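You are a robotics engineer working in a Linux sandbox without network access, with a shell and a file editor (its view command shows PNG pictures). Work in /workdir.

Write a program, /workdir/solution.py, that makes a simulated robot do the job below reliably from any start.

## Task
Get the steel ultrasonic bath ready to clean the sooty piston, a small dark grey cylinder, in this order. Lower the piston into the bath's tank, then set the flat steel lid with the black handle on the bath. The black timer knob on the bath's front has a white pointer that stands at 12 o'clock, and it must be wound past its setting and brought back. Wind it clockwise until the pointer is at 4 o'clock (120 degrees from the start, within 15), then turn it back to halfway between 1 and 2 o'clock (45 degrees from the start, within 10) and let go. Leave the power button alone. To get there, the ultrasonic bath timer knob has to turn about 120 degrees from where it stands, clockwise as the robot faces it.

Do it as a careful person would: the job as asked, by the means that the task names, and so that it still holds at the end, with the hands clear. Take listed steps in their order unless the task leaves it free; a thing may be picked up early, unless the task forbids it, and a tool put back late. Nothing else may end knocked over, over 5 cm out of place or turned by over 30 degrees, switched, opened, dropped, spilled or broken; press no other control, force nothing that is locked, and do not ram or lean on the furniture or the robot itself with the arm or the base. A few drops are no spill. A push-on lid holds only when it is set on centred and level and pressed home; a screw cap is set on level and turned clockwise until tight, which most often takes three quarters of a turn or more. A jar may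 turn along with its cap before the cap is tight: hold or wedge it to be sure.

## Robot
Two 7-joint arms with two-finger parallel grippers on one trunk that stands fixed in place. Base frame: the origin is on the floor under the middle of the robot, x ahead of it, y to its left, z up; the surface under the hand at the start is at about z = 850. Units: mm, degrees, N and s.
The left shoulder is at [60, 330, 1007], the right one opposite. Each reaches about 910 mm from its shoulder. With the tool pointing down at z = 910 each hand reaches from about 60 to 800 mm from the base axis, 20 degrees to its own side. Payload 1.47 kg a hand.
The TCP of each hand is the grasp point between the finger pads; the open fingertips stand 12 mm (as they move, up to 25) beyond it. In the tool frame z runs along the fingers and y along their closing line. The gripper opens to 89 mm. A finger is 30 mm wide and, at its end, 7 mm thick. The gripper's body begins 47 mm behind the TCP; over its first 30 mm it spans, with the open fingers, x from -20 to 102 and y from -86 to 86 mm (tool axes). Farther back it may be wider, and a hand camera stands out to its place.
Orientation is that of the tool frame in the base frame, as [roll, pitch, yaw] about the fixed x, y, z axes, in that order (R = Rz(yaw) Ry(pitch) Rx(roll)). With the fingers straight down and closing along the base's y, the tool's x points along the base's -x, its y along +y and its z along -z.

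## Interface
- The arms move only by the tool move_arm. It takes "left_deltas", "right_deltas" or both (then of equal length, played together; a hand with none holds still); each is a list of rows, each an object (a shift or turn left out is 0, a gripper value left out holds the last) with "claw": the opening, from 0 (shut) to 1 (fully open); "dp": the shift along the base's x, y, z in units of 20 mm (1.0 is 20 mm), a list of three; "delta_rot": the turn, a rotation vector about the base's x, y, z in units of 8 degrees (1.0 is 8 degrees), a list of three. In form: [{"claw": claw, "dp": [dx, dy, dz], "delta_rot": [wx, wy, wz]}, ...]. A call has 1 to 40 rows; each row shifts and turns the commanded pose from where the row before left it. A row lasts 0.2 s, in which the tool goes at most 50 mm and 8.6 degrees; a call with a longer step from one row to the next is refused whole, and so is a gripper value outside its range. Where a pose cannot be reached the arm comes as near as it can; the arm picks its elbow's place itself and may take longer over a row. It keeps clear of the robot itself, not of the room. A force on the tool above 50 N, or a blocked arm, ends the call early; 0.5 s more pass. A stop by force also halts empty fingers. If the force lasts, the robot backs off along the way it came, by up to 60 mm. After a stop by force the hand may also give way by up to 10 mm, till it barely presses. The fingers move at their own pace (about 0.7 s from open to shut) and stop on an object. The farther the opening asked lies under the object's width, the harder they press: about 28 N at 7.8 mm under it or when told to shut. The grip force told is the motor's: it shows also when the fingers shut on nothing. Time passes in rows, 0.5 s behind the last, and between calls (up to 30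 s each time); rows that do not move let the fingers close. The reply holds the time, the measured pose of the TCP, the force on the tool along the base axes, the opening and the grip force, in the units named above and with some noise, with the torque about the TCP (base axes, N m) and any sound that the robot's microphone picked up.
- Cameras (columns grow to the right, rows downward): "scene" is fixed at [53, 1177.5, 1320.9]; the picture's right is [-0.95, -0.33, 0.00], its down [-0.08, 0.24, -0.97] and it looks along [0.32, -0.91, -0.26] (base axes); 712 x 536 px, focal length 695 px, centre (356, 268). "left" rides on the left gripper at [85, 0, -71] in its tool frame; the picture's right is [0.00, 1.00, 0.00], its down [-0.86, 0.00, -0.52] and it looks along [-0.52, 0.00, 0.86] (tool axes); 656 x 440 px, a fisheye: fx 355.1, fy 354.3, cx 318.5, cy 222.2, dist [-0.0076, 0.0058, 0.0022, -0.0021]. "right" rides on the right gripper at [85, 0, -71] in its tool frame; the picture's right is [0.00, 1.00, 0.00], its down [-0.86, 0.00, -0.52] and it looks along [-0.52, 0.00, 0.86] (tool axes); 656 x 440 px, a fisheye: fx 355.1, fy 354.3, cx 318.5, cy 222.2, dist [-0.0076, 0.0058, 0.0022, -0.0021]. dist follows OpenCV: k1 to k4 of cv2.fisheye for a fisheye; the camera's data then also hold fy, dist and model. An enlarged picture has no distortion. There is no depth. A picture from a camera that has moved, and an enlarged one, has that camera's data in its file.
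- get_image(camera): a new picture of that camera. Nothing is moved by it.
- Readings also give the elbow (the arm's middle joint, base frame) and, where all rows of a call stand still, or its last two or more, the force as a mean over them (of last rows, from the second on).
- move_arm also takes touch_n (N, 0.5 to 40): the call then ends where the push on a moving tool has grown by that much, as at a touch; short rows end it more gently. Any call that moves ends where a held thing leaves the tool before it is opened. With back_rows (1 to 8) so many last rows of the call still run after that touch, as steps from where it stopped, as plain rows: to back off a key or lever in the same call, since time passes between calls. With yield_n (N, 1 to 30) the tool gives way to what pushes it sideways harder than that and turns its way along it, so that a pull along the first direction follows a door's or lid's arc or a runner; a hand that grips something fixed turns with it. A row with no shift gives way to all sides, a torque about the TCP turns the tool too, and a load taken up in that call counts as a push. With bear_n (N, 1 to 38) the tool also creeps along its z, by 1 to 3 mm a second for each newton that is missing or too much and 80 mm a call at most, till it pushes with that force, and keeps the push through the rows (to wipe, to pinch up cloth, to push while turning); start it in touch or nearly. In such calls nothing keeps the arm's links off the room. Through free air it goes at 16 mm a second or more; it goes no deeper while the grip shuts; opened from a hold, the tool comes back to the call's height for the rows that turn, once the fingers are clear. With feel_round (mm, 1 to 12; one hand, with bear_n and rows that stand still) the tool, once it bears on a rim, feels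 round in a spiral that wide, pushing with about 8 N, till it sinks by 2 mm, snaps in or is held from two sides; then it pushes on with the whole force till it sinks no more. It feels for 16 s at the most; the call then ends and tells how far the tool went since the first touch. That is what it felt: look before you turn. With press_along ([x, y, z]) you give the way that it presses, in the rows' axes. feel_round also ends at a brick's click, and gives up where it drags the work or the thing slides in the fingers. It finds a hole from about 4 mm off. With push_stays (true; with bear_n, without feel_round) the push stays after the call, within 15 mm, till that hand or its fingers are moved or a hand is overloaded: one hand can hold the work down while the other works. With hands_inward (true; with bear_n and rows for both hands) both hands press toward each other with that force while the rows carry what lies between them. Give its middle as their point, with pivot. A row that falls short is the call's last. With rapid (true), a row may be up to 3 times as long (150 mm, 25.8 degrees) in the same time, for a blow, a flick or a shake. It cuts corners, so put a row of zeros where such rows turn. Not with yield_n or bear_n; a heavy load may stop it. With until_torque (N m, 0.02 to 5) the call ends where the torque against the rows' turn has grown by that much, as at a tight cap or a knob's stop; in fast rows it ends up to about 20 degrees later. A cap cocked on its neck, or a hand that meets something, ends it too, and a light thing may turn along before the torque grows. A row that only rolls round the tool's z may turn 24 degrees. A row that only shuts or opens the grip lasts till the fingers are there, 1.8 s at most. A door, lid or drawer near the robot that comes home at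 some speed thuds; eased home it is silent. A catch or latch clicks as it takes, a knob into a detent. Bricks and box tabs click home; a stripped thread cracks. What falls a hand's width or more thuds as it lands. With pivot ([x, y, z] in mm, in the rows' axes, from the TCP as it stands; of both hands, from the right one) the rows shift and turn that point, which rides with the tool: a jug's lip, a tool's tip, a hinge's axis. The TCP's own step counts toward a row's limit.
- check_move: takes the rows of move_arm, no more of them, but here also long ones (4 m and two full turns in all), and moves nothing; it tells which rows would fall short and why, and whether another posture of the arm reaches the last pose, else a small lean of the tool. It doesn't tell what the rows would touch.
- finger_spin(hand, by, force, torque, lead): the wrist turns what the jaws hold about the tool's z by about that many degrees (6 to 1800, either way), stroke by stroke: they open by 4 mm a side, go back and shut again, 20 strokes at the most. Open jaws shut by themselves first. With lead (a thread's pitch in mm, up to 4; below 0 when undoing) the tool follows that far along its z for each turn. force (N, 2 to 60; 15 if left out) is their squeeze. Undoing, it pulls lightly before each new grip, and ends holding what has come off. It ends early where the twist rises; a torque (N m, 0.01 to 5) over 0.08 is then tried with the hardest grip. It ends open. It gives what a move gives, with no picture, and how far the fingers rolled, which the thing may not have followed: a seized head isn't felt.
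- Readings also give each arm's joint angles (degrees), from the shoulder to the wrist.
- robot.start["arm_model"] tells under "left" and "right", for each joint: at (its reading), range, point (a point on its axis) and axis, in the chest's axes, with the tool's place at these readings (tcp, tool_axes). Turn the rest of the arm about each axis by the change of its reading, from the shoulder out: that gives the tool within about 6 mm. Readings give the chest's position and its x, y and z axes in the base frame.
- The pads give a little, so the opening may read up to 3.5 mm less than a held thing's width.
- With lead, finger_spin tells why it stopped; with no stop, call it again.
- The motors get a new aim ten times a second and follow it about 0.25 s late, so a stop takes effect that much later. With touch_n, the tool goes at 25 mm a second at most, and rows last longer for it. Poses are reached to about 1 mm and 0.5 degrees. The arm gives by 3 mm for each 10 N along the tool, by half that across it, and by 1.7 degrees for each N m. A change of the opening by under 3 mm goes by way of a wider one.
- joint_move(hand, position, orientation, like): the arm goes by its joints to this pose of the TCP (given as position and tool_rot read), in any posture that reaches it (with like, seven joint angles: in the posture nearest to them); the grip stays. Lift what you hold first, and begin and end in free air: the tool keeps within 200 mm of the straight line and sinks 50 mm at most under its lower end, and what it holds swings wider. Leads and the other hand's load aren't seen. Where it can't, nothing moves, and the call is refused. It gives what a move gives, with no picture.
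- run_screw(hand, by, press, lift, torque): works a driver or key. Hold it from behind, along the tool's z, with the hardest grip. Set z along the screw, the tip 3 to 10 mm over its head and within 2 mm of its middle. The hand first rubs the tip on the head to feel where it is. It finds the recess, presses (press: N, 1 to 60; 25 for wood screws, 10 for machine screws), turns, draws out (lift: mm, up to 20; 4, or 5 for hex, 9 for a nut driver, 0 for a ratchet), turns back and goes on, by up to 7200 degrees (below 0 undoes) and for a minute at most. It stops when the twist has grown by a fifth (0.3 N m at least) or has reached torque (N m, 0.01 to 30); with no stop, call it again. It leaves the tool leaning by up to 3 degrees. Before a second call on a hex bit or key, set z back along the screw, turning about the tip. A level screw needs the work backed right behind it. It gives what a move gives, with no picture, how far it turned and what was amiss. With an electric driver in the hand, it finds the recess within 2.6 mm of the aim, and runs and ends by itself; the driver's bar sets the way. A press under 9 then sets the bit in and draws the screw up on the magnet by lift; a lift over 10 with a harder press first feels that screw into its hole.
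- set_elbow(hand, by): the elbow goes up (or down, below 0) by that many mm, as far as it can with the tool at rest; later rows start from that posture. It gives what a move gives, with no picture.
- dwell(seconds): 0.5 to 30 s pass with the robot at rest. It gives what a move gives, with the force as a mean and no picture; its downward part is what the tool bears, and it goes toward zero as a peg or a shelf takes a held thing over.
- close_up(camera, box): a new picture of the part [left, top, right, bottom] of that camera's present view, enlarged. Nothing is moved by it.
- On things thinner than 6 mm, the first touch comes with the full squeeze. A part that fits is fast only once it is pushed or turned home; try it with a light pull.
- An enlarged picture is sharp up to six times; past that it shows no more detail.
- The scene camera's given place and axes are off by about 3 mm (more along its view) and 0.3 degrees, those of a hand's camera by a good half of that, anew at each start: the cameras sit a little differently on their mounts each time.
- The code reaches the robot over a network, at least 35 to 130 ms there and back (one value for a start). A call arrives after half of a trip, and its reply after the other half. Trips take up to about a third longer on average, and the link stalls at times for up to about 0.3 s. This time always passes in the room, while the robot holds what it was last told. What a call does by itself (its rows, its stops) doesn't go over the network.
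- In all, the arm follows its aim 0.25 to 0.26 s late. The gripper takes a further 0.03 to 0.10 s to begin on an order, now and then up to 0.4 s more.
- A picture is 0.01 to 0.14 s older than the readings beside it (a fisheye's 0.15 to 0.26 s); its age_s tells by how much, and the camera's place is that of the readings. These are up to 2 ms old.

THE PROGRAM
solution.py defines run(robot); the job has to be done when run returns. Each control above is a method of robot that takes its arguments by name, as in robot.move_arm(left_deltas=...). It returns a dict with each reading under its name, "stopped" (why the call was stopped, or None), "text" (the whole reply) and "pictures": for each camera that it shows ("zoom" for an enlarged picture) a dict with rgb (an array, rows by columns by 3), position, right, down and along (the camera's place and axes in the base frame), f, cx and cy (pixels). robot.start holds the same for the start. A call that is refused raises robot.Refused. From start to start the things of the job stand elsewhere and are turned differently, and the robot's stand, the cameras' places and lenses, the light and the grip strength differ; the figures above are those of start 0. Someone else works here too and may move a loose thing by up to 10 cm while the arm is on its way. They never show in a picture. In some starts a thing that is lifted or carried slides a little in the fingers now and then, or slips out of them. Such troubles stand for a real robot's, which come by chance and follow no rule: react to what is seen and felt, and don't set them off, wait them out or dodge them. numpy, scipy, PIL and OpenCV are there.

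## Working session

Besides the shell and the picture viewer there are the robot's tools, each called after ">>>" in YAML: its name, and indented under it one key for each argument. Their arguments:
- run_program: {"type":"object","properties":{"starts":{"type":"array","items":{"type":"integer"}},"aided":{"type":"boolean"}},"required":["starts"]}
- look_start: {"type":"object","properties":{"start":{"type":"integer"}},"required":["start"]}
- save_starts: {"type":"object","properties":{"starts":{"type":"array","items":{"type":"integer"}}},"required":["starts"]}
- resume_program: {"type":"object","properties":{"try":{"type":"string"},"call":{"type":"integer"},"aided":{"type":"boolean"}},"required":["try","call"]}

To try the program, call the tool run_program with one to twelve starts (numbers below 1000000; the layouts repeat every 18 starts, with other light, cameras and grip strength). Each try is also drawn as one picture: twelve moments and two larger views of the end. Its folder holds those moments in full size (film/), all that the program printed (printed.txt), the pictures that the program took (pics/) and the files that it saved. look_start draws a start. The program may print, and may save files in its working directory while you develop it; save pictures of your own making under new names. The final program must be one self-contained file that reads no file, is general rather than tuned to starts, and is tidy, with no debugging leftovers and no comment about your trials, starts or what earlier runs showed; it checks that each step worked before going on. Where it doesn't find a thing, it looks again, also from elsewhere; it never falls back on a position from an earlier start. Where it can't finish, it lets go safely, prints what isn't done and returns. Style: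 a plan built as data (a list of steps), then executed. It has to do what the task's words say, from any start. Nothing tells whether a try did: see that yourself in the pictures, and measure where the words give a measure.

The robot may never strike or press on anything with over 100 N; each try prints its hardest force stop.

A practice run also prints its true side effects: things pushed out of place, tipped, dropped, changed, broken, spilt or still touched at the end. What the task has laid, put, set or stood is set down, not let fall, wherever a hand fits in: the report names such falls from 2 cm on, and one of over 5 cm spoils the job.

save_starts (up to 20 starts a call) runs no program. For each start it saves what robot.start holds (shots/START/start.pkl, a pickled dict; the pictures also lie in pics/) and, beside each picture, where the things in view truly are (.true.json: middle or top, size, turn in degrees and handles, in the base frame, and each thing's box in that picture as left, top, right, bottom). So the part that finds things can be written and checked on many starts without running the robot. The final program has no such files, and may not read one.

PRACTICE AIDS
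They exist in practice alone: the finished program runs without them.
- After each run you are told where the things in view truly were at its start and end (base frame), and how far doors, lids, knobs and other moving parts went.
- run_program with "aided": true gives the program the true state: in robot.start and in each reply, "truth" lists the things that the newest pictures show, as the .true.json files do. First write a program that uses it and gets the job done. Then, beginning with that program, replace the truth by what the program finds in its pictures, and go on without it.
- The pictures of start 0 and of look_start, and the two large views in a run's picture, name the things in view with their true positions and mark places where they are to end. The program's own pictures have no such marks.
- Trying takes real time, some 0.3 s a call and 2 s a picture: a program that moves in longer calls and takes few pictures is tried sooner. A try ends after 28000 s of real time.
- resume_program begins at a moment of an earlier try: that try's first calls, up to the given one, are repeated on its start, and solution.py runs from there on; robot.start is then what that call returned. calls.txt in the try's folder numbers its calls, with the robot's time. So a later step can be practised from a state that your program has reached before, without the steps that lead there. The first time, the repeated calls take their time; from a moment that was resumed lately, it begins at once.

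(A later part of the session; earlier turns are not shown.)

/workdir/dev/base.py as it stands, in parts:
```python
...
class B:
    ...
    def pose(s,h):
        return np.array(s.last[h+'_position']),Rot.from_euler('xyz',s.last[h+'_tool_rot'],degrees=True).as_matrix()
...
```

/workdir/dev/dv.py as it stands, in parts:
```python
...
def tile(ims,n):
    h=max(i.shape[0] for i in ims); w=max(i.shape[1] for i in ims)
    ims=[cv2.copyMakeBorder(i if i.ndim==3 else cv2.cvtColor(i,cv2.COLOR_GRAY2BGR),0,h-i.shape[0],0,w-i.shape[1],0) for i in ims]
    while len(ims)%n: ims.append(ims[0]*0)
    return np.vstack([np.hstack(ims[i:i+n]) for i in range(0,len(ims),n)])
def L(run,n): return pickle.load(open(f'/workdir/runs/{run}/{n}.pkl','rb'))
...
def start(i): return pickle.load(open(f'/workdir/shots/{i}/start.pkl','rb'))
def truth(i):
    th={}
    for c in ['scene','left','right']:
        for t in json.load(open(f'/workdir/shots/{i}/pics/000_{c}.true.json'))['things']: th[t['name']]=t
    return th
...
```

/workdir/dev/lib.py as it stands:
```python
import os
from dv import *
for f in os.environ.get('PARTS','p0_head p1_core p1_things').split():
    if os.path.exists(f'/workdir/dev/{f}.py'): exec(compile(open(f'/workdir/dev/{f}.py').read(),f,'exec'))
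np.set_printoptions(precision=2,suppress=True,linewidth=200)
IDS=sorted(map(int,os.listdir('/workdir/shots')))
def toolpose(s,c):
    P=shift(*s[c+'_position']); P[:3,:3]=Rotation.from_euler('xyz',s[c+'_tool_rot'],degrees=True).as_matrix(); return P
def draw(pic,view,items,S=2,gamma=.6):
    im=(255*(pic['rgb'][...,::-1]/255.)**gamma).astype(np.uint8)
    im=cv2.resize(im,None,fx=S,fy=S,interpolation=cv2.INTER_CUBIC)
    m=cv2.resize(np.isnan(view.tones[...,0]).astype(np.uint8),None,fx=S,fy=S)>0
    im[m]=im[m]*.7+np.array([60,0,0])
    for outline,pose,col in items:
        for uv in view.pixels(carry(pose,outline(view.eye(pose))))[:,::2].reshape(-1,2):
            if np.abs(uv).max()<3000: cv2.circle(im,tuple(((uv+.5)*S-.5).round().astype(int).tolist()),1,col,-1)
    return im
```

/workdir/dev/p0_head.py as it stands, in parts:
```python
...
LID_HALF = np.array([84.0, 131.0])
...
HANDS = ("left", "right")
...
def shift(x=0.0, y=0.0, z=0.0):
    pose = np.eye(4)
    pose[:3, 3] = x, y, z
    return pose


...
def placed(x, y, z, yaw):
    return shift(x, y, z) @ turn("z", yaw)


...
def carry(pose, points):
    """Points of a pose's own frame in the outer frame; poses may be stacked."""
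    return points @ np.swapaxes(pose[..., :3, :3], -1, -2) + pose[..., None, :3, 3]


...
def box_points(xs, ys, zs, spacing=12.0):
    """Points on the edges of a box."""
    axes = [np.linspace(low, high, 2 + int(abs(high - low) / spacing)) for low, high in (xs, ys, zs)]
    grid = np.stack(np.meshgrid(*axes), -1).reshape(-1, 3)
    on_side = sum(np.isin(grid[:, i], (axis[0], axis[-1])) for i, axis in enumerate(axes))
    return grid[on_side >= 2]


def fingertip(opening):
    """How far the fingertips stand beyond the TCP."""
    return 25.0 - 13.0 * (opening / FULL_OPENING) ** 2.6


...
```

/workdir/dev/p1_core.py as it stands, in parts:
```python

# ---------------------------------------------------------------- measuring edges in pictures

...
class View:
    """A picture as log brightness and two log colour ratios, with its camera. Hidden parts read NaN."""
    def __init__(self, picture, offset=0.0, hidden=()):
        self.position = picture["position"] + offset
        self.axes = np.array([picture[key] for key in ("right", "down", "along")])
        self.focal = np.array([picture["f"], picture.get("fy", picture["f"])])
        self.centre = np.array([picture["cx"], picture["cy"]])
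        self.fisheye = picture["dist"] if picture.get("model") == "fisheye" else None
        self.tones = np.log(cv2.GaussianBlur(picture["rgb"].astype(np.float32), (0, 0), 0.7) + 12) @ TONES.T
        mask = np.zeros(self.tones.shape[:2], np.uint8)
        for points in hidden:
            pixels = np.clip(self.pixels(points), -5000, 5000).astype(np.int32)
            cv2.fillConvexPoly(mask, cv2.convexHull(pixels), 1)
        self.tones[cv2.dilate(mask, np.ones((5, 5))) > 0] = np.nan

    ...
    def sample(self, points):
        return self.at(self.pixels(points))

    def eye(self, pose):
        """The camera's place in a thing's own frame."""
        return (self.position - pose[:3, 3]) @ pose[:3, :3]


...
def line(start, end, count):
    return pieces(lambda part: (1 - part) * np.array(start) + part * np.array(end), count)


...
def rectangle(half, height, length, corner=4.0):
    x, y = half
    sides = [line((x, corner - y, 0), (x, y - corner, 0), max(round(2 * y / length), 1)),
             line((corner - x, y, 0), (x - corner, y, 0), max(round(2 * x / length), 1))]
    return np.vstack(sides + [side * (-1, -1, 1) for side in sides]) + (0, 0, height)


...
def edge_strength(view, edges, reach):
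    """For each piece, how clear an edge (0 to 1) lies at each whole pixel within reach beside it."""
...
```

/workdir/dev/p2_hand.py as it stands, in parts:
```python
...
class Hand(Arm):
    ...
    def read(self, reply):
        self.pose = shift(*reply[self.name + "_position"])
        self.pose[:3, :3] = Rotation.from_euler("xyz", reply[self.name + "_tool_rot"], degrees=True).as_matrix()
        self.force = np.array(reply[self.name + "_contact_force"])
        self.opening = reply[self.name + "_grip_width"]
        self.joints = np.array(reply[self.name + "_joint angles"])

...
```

View /workdir/pics/m2.png

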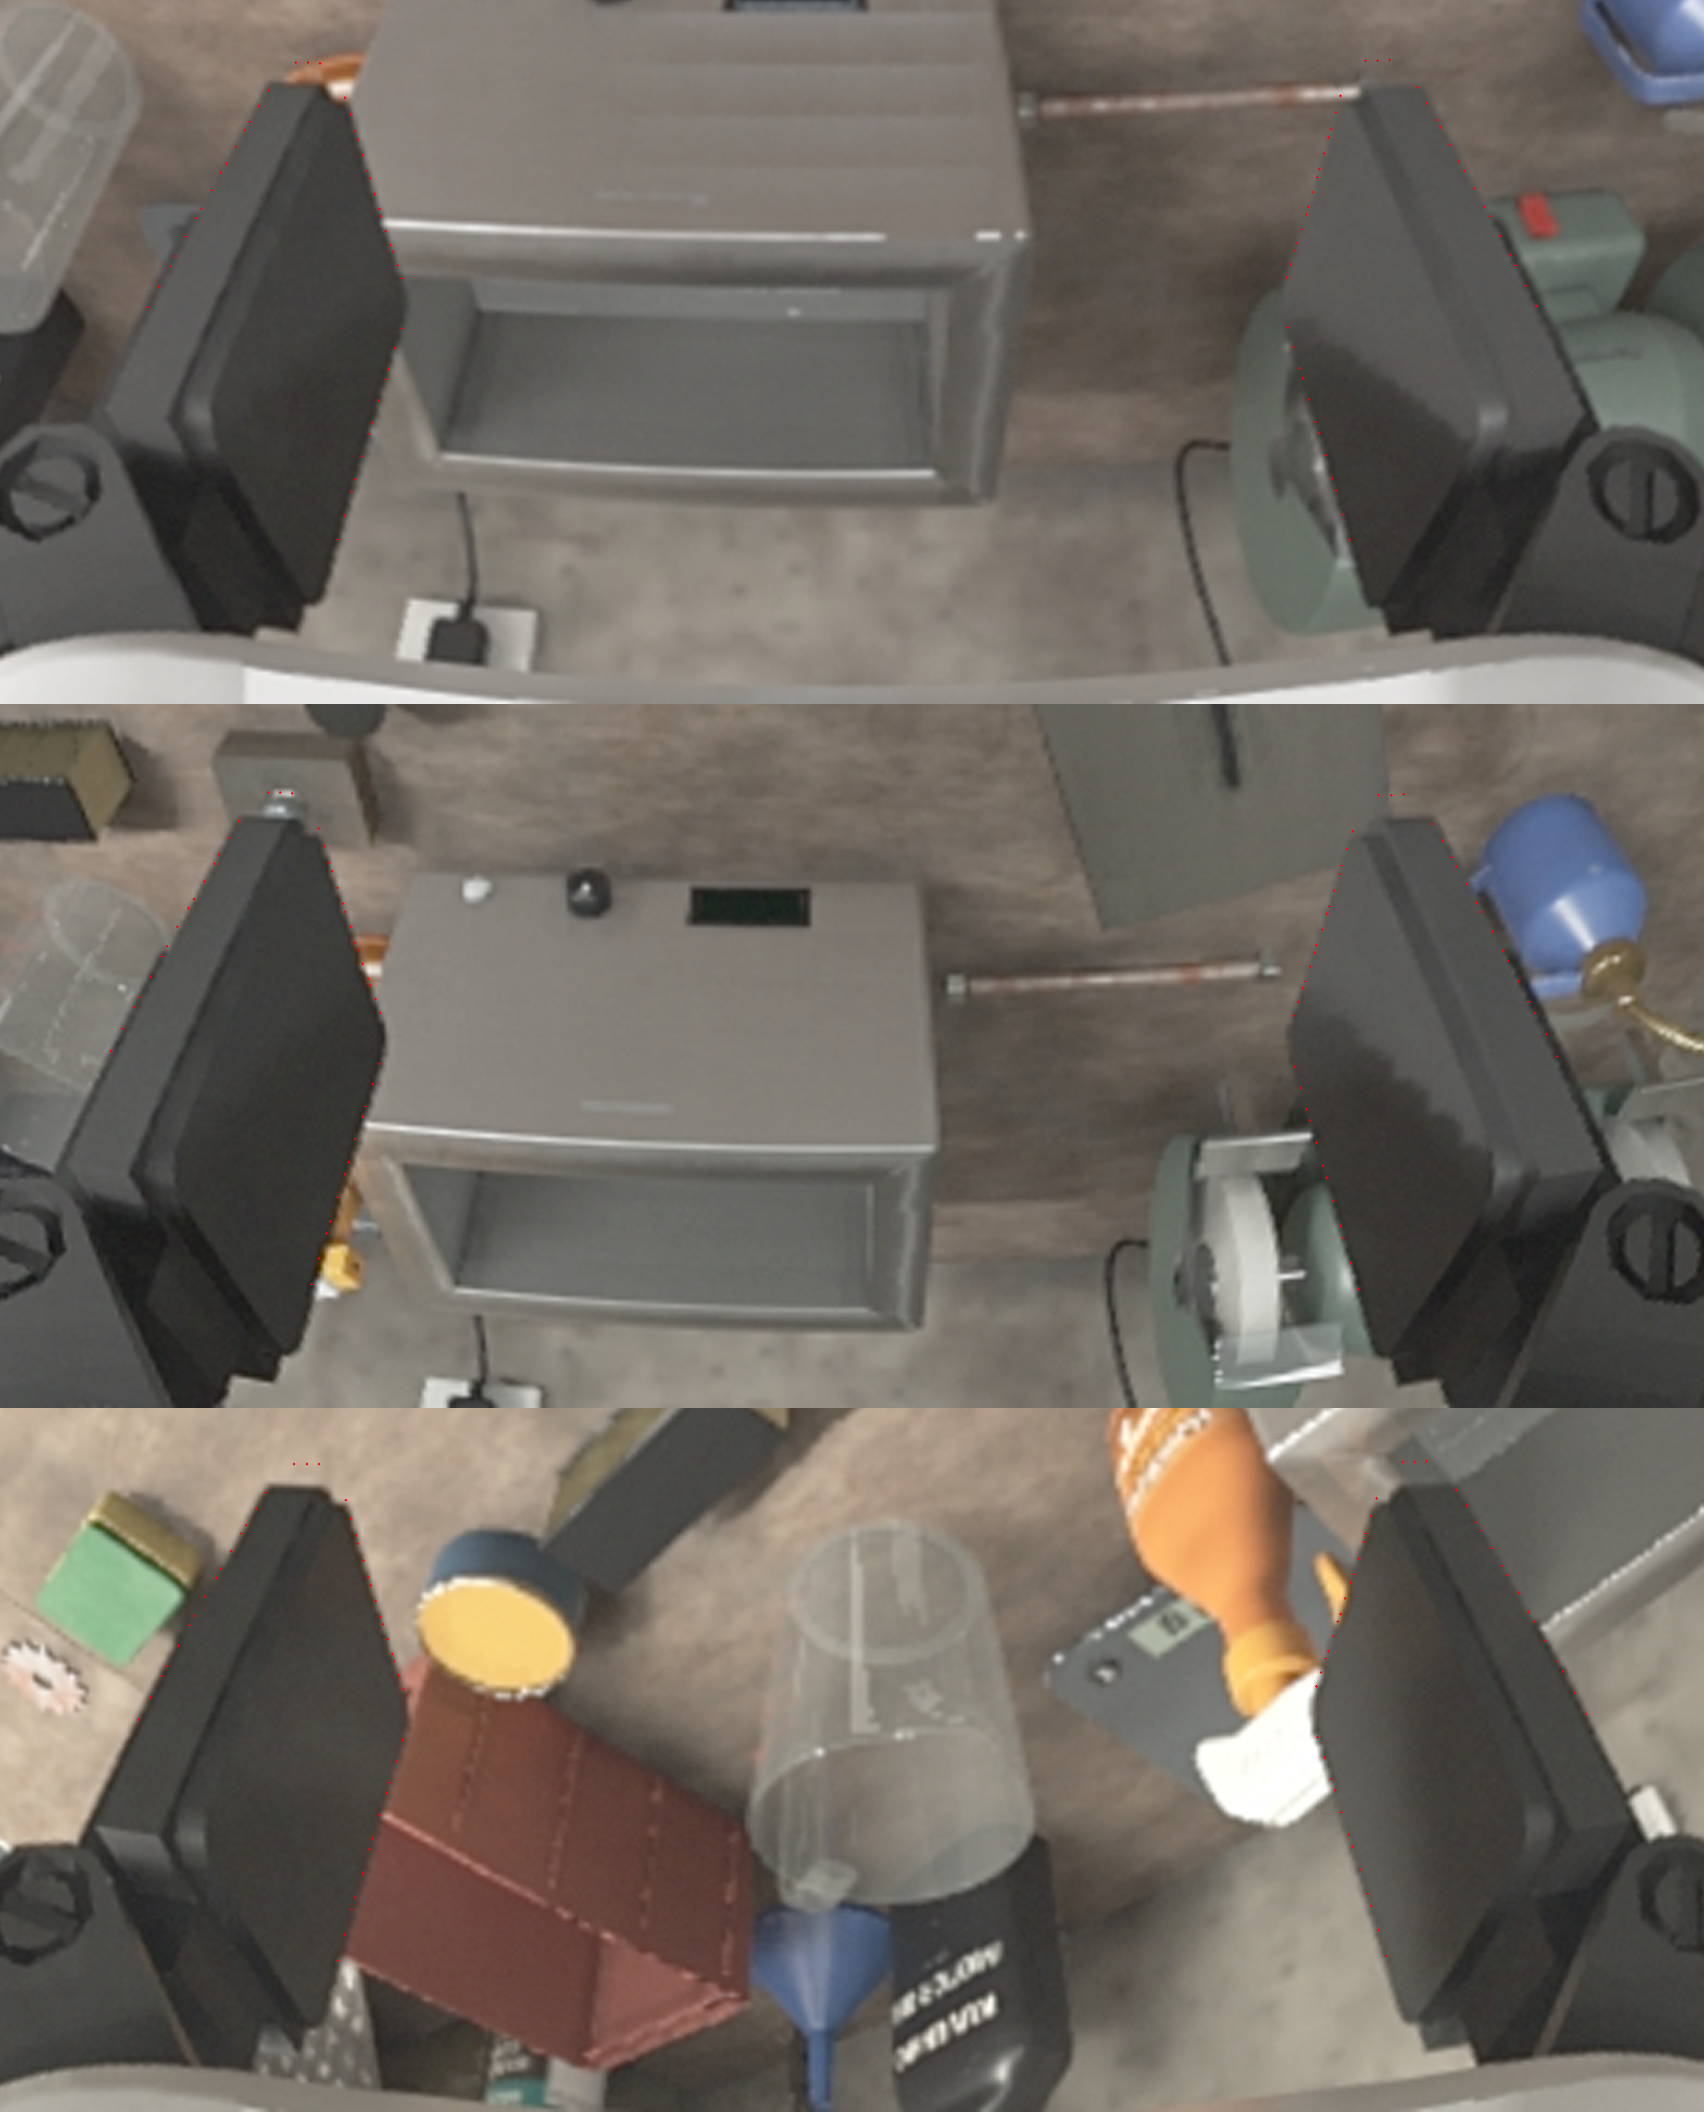

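```bash
cd /workdir/dev; cat > t1.py <<'E'
from lib import *
import time
from functools import partial
def groups(q):
    zt,x0,yo,zb,slope,slope0=q
    return [line((-12,44.5,zt),(11,44.5,zt),5), line((x0,44.5,9),(x0+slope0,44.5,-18),4), line((15,yo,9),(15,yo+slope,-18),5), line((15,46,zb),(15,49,zb),1)]
def mk(q,sel=None):
    g=groups(q); one=np.vstack(g if sel is None else [g[sel]]); e=np.vstack([one,one*(1,-1,1)]); return lambda eye:e
data=[(View(start(i)['pictures'][c]),toolpose(start(i),c)) for i in IDS for c in HANDS]
q=np.array([12,-15,50,12,1,0.])
for it in range(3):
    D=np.array([(np.linalg.inv(P)@fit(mk(q),P,[v],(6,6,6,0,0,0),7).pose)[:3,3] for v,P in data])
    print(D.mean(0),D.std(0)); D-=D.mean(0)*(1,0,1)
    def sc(q,sel): return np.mean([np.nanmean(edge_strength(v,carry(P@shift(*d),mk(q,sel)(0)),0)) for (v,P),d in zip(data,D)])
    for k,sel in [(0,0),(1,1),(5,1),(1,1),(2,2),(4,2),(2,2),(3,3)]:
        c=[q+np.eye(6)[k]*x for x in np.arange(-3,3.1,.2)]; s=[sc(x,sel) for x in c]; q=c[int(np.argmax(s))]
    print(q,[round(sc(q,k),2) for k in range(4)])
E
python t1.py
```

```text
[ 2.05 -0.17 -0.13] [1.48 1.24 1.72]
[ 11.8 -14.2  52.2  11.8   1.    0. ] [np.float32(0.65), np.float32(0.69), np.float32(0.59), np.float32(0.62)]
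[-0.11 -0.13  0.12] [1.44 1.24 1.72]
[ 11.8 -14.2  52.2  11.8   1.    0. ] [np.float32(0.65), np.float32(0.7), np.float32(0.61), np.float32(0.64)]
[-0.11 -0.13  0.12] [1.44 1.24 1.72]
[ 11.8 -14.2  52.2  11.8   1.    0. ] [np.float32(0.65), np.float32(0.7), np.float32(0.61), np.float32(0.64)]
```

```bash
cd /workdir/dev; cat > p1_things.py <<'E'


# ---------------------------------------------------------------- what the things look like

def pads_outline(eye):
    """The open fingers' silhouette, in the tool frame."""
    one = np.vstack([line((-12, 44.5, 11.8), (11, 44.5, 11.8), 5), line((-14.2, 44.5, 9), (-14.2, 44.5, -18), 4),
                     line((15, 52.2, 9), (15, 53.2, -18), 5), line((15, 46.5, 11.8), (15, 50.5, 11.8), 1)])
    return np.vstack([one, one * (1, -1, 1)])


def finger_hulls(opening):
    """Convex parts of the gripper that its own camera sees, in the tool frame."""
    tip, half = fingertip(opening), opening / 2
    parts = [box_points((-15.5, 15.5), (half - 0.5, half + 10), (tip - 37, tip + 0.5)),
             box_points((-12, 12), (half + 2, half + 24), (tip - 62, tip - 33)),
             box_points((-12, 12), (min(half, 20), half + 45), (-70, tip - 50))]
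    return parts + [part * (1, -1, 1) for part in parts] + [box_points((-22, 22), (-60, 60), (-70, -45))]
E
cat >> lib.py <<'E'
def startviews(i,cal=True):
    s=start(i); vs=[]
    for c in HANDS:
        P=toolpose(s,c); pic=s['pictures'][c]
        off=P[:3,3]-fit(pads_outline,P,[View(pic)],(6,6,6,0,0,0),7).pose[:3,3] if cal else 0
        vs.append(View(pic,off,[carry(P,h) for h in finger_hulls(89)])); vs[-1].pic=pic
    return vs
def trueposes(T):
    t=T['ultrasonic bath']; b=placed(*t['centre'][:2],1030,t['yaw']+90)
    t=T['bath lid']; l=placed(*t['centre'][:2],850,t['yaw']+90)
    return b,l,shift(*T['sooty piston']['centre'][:2],873.5)
E
cat > t2.py <<'E'
from lib import *
S=4
def grid(pose,o,u,v,ur,vr):
    a=np.arange(*ur,1/S); b=np.arange(*vr,1/S)
    return carry(pose,np.array(o)+a[None,:,None]*np.array(u)+b[:,None,None]*np.array(v))
def show(acc,ur,vr):
    m=np.nanmean(acc,0)[...,0]; m=np.nan_to_num(m,nan=np.nanmean(m)); m=(m-np.percentile(m,1))/(np.percentile(m,99.7)-np.percentile(m,1))
    im=cv2.cvtColor((np.clip(m,0,1)*255).astype(np.uint8),cv2.COLOR_GRAY2BGR)
    for g in range(-200,200,10):
        if ur[0]<=g<ur[1]: x=int((g-ur[0])*S); cv2.line(im,(x,0),(x,12),(0,255,0),1); g%20 or cv2.putText(im,str(g),(x+1,24),0,.4,(0,255,255))
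        if vr[0]<=g<vr[1]: y=int((g-vr[0])*S); cv2.line(im,(0,y),(12,y),(0,255,0),1); g%20 or cv2.putText(im,str(g),(14,y+4),0,.4,(0,255,255))
    return im,m
A,B=[],[]
for i in IDS:
    b,l,p=trueposes(truth(i))
    for v in startviews(i):
        if abs(v.eye(b)[1])>160: continue
        a=v.sample(grid(b,(0,0,0),(0,1,0),(1,0,0),(-160,160),(-110,110))); A.append(a-np.nanmean(a,(0,1)))
        a=v.sample(grid(b,(-88,0,0),(0,1,0),(0,0,1),(-160,160),(-195,15))); B.append(a-np.nanmean(a,(0,1)))
print(len(A))
ia,ma=show(A,(-160,160),(-110,110)); ib,mb=show(B,(-160,160),(-195,15))
cv2.imwrite('/workdir/pics/m2.png',np.vstack([ib,ia]))
from scipy.signal import find_peaks
def pk(prof,lo):
    d=np.gradient(prof); k,_=find_peaks(np.abs(d),height=.004); return [(round(lo+x/S,1),round(float(d[x])*100,1)) for x in k]
print('rim x',pk(ma[:,400:880].mean(1),-110)); print('rim y',pk(ma[280:600].mean(0),-160))
print('front y',pk(mb[300:700].mean(0),-160)); print('front z',pk(mb[:,1000:1100].mean(1),-195)); print('disp z',pk(mb[:,760:900].mean(1),-195));print('disp y',pk(mb[165:210].mean(0),-160))
E
python t2.py 2>&1 | grep -v -i warn | sed 's/np.float64//g'
```

```text
43
rim x [((-93.5), 1.3), ((-88.2), -1.7), ((-75.2), -1.1), ((-64.5), 0.8), ((51.8), 1.2), ((61.8), -0.8), ((64.8), -0.8), ((65.2), -0.8), ((66.2), -0.8), ((80.2), 0.8), ((81.8), 0.8)]
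rim y [((-146.8), -0.8), ((-146.0), -0.8), ((-144.0), -0.7), ((-142.2), -0.7), ((-136.0), 0.8), ((-116.8), 0.8), ((-108.0), -2.1), ((105.5), -0.8), ((119.5), 1.0), ((125.8), -1.5), ((133.2), 0.6)]
front y [((-152.0), -0.4), ((-150.8), -0.5), ((-149.0), -0.4), ((-136.5), 1.6), ((133.5), -1.8)]
front z [((-171.5), 0.5), ((-5.8), 1.0), ((-0.2), -1.3), ((8.0), -0.8), ((8.5), -0.8)]
disp z [((-163.5), -2.1), ((-139.8), 1.6), ((-137.8), 1.6), ((-5.2), 1.0), ((-0.2), -1.3), ((8.2), -0.7), ((9.5), -0.7)]
disp y [((-102.0), 0.6), ((-92.5), -0.6), ((-46.0), -1.5), ((-25.2), 1.6), ((-24.5), 1.6), ((16.5), -2.8), ((76.2), 2.6), ((132.8), -1.3)]
```

View /workdir/pics/m2.png

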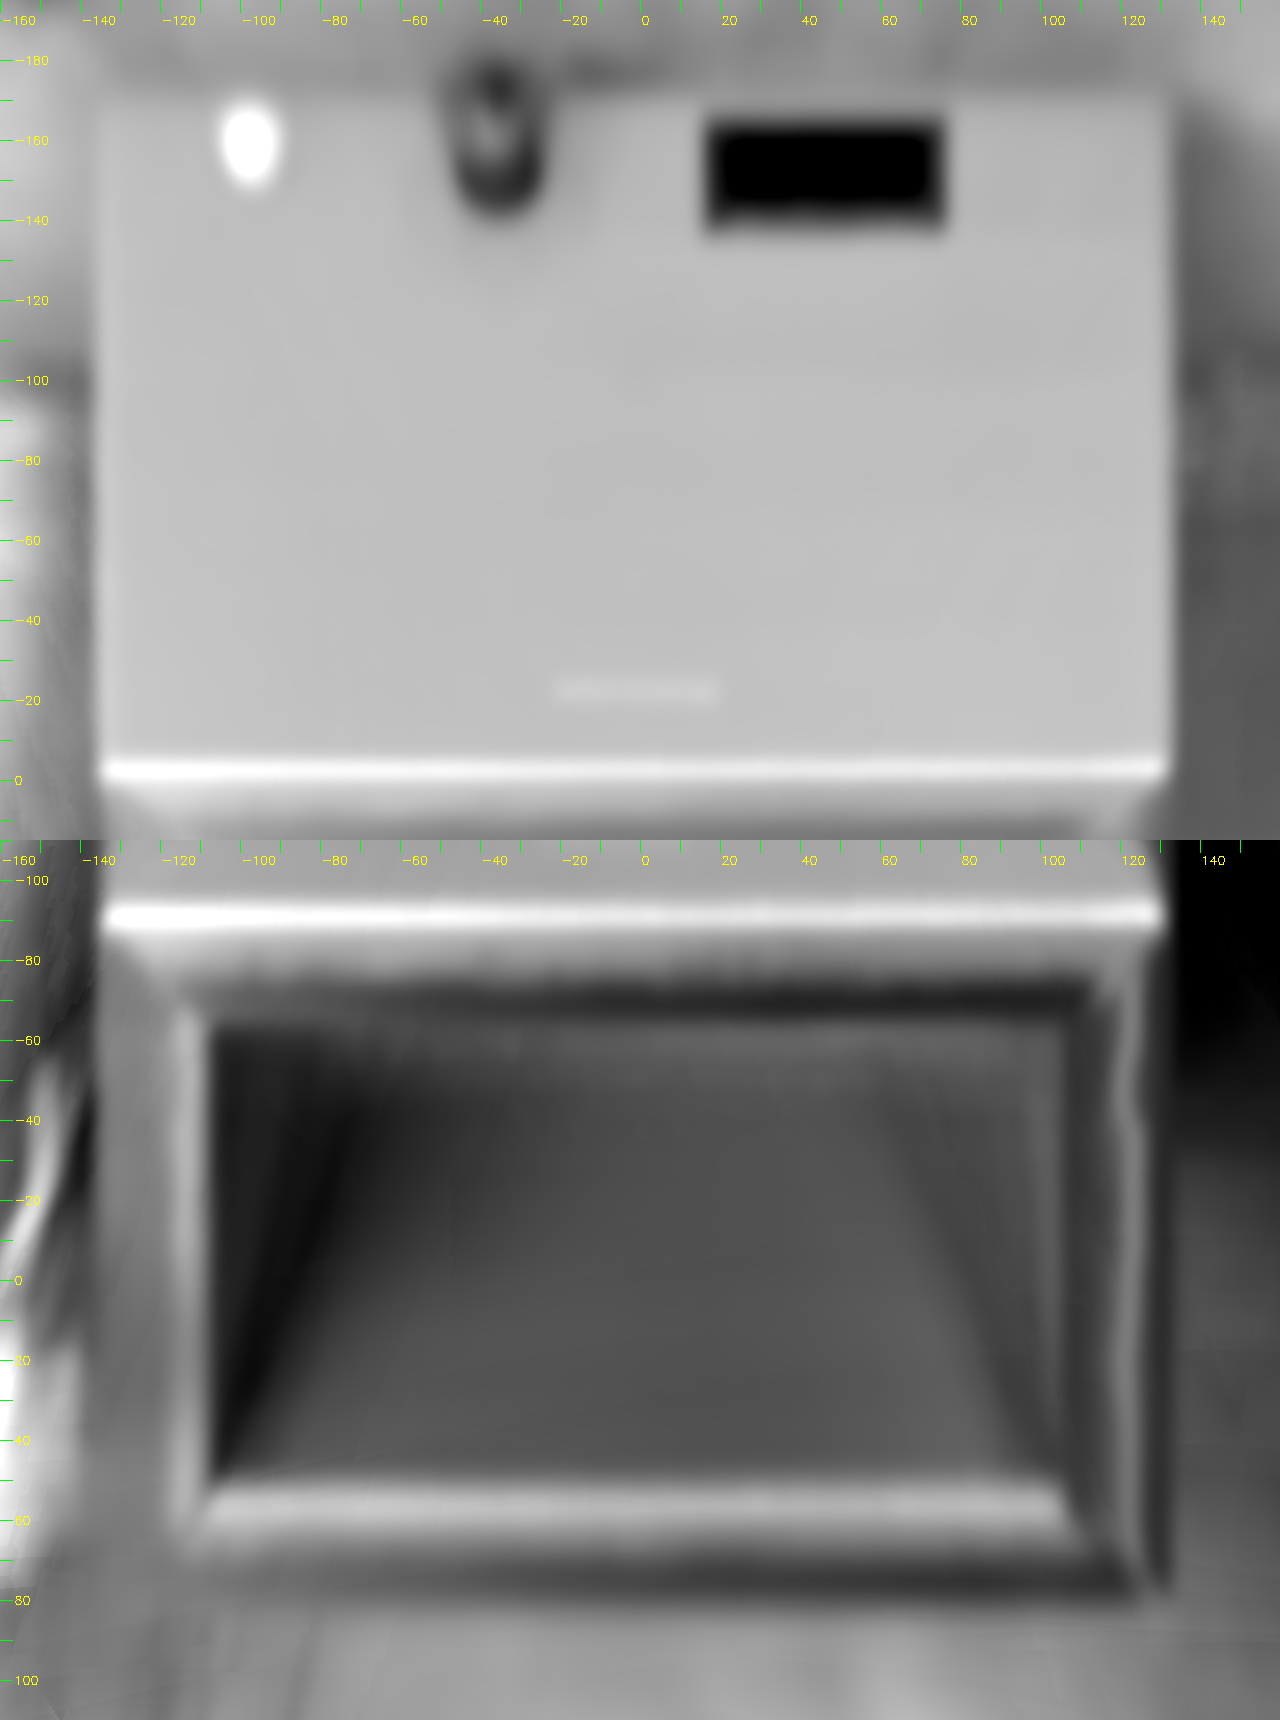

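```bash
cd /workdir/dev; cat > t3.py <<'E'
from lib import *
def lido(eye): return rectangle(LID_HALF,2,25)
rows=[]
for off in [(0,0),(-.5,-.5),(-1,-1)]:
    R=[]
    for i in IDS:
        b,l,p=trueposes(truth(i))
        s=start(i)
        for c in HANDS:
            P=toolpose(s,c); pic=dict(s['pictures'][c]); pic['cx']+=off[0]; pic['cy']+=off[1]
            o=P[:3,3]-fit(pads_outline,P,[View(pic)],(6,6,6,0,0,0),7).pose[:3,3]
            for oo in (o,0):
                v=View(pic,oo,[carry(P,h) for h in finger_hulls(89)])
                f=fit(lido,l,[v],(8,8,0,0,0,2))
                if f.seen>.85: R.append([oo is o,*(f.pose[:2,3]-l[:2,3]),f.match,*o])
    R=np.array(R)
    for k in (1,0): r=R[R[:,0]==k]; print(off,k,len(r),r.mean(0)[1:],r.std(0)[1:3])
E
python t3.py 2>&1 | grep -v -i warn | sed 's/np.float64//g'
```

```text
(0, 0) 1 54 [-0.51 -0.94  0.98 -0.05  0.2   0.15] [1.61 1.33]
(0, 0) 0 54 [-0.39 -1.24  0.98 -0.05  0.2   0.15] [2.19 2.49]
(-0.5, -0.5) 1 54 [ 0.18  0.01  0.98 -0.16  0.02  0.03] [1.69 1.43]
(-0.5, -0.5) 0 54 [ 0.43 -0.05  0.98 -0.16  0.02  0.03] [2.13 2.52]
(-1, -1) 1 54 [ 1.1   1.11  0.98 -0.27 -0.16 -0.08] [1.96 1.64]
(-1, -1) 0 54 [ 1.4   1.12  0.98 -0.27 -0.16 -0.08] [2.3  2.46]
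```

```bash
cd /workdir/dev; sed -i 's/self.centre = np.array(\[picture\["cx"\], picture\["cy"\]\])/self.centre = np.array([picture["cx"], picture["cy"]]) - 0.5/' p1_core.py; python t1.py | tail -2; cat > t4.py <<'E'
from lib import *
import matplotlib; matplotlib.use('Agg'); import matplotlib.pyplot as plt
data=[]
for i in IDS:
    b,l,p=trueposes(truth(i))
    for v in startviews(i): data.append((v,b,0))
for run,names in [('003_start0','top1 top2 front1'),('005_start0','p_over p_after'),('006_start3','p_over p_after k_look'),('006_start4','p_over p_after k_look'),('006_start10','p_over p_after k_look')]:
    i=int(run.split('start')[1]); b=trueposes(truth(i))[0]
    for n in names.split():
        try: d=L(run,n)
        except Exception as e: print(run,n,e); continue
        if 'pic' not in d: d={'pic':d,'pose':None}
        v=View(d['pic']); data.append((v,b,1)); print(run,n,v.eye(b))
G={'front top':(line((-88,-125,0),(-88,125,0),10),(1,0,0)),'front in':(line((-60,-100,0),(-60,100,0),10),(1,0,0)),'back in':(line((60,-100,0),(60,100,0),10),(1,0,0)),'back out':(line((88,-125,0),(88,125,0),10),(1,0,0)),
'L out':(line((-80,135,0),(80,135,0),6),(0,1,0)),'L in':(line((-55,107,0),(55,107,0),5),(0,1,0)),'R in':(line((-55,-107,0),(55,-107,0),5),(0,1,0)),'R out':(line((-80,-135,0),(80,-135,0),6),(0,1,0)),
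'L vert':(line((-88,135,-10),(-88,135,-160),6),(0,1,0)),'R vert':(line((-88,-135,-10),(-88,-135,-160),6),(0,1,0)),'bottom':(line((-88,-125,-166),(-88,125,-166),10),(0,0,1)),
'disp top':(line((-88,20,-136),(-88,72,-136),3),(0,0,1)),'disp bot':(line((-88,20,-162),(-88,72,-162),3),(0,0,1)),'disp L':(line((-88,77,-140),(-88,77,-158),1),(0,1,0)),'disp R':(line((-88,17,-140),(-88,17,-158),1),(0,1,0))}
fig,ax=plt.subplots(4,4,figsize=(16,12)); ds=np.arange(-12,12.1,.5)
for a,(k,(e,u)) in zip(ax.flat,G.items()):
    for grp in (0,1):
        M=np.array([[np.nanmean(edge_strength(v,carry(b,e+d*np.array(u)),0)) for d in ds] for v,b,g in data if g==grp and (v.eye(b)[0]<-120 or e[...,2].min()>-1)])
        if grp: a.plot(ds,M.T,lw=.5)
        a.plot(ds,np.nanmean(M,0),'kr'[grp],lw=2)
    a.set_title(k); a.grid()
plt.tight_layout(); plt.savefig('/workdir/pics/m2.png',dpi=90)
E
python t4.py 2>&1 | grep -v -i warn | sed 's/np.float64//g'
```

```text
[-0.12  0.05  0.19] [1.45 1.24 1.72]
[ 11.6 -14.4  52.   11.6   1.2   0.2] [np.float32(0.65), np.float32(0.7), np.float32(0.62), np.float32(0.64)]
Traceback (most recent call last):
  File "/workdir/dev/t4.py", line 2, in <module>
    import matplotlib; matplotlib.use('Agg'); import matplotlib.pyplot as plt
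    ^^^^^^^^^^^^^^^^^
ModuleNotFoundError: No module named 'matplotlib'
```

View /workdir/pics/m2.png

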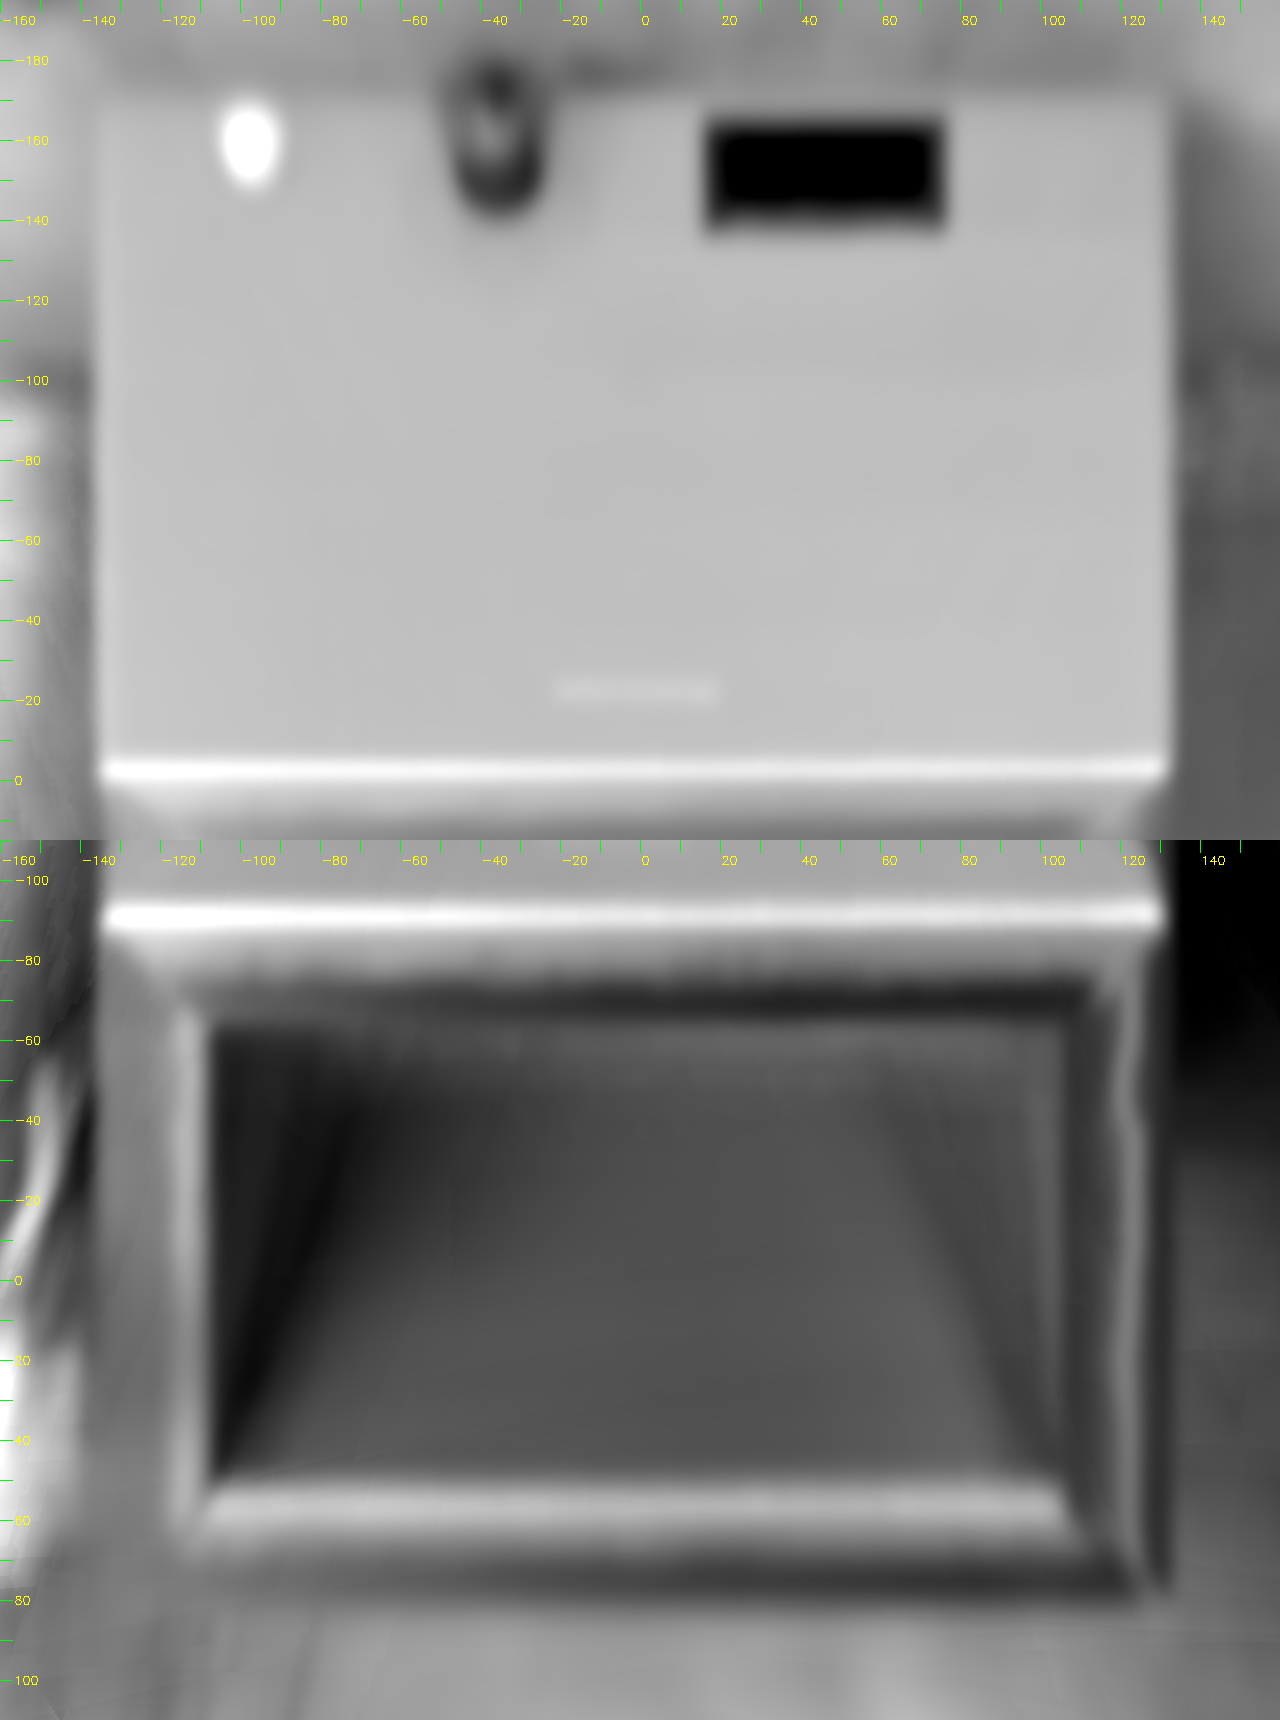

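```bash
cd /workdir/dev; sed -i 's/11\.8/11.6/g; s/(-14.2, 44.5, 9), (-14.2, 44.5, -18)/(-14.3, 44.5, 9), (-14.3, 44.5, -18)/; s/52\.2, 9/52, 9/' p1_things.py; python - <<'E'
s=open('t4.py').read()
s=s.replace("import matplotlib; matplotlib.use('Agg'); import matplotlib.pyplot as plt\n","")
s=s[:s.index('fig,ax')]+'''
ds=np.arange(-12,12.1,.5); ims=[]
for k,(e,u) in G.items():
    im=np.full((220,384,3),255,np.uint8)
    for g in range(-12,13,2): cv2.line(im,((g+12)*16,0),((g+12)*16,220),(150,150,150) if g==0 else (230,230,230))
    def pl(y,col,w):
        if np.isfinite(y).all(): cv2.polylines(im,[np.stack([(ds+12)*16,215-y*260],1).astype(np.int32)],False,col,w)
    for grp in (1,0):
        M=np.array([[np.nanmean(edge_strength(v,carry(b,e+d*np.array(u)),0)) for d in ds] for v,b,g in data if g==grp and (v.eye(b)[0]<-120 or e[...,2].min()>-1)])
        if grp: [pl(m,(255,190,150),1) for m in M]
        pl(np.nanmean(M,0),[(0,0,0),(0,0,255)][grp],2)
    cv2.putText(im,k,(5,15),0,.6,(0,0,0)); cv2.rectangle(im,(0,0),(383,219),0); ims.append(im)
cv2.imwrite('/workdir/pics/m2.png',tile(ims,4))
'''
open('t4.py','w').write(s)
E
python t4.py 2>&1 | grep -v -i 'warn\|nanmean' | sed 's/np.float64//g'
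```

```text
003_start0 top1 [  6.4  -2.6 264.7]
003_start0 top2 [ 16.7   2.2 203.2]
003_start0 front1 [-311.3  -33.7   21.5]
005_start0 p_over [ 44.3  -0.9 165.6]
005_start0 p_after [ 43.3  -0.5 165. ]
006_start3 p_over [ 28.4   0.1 177.1]
006_start3 p_after [ 29.2  -0.1 176.4]
006_start3 k_look [-275.   -34.3 -147.6]
006_start4 p_over [ 24.7   0.1 183. ]
006_start4 p_after [ 23.5   0.5 183. ]
006_start4 k_look [-272.7  -31.8 -148.2]
006_start10 p_over [ 45.33   0.21 164.5 ]
006_start10 p_after [ 43.42  -0.14 163.6 ]
006_start10 k_look [-274.57  -34.15 -134.3 ]
```

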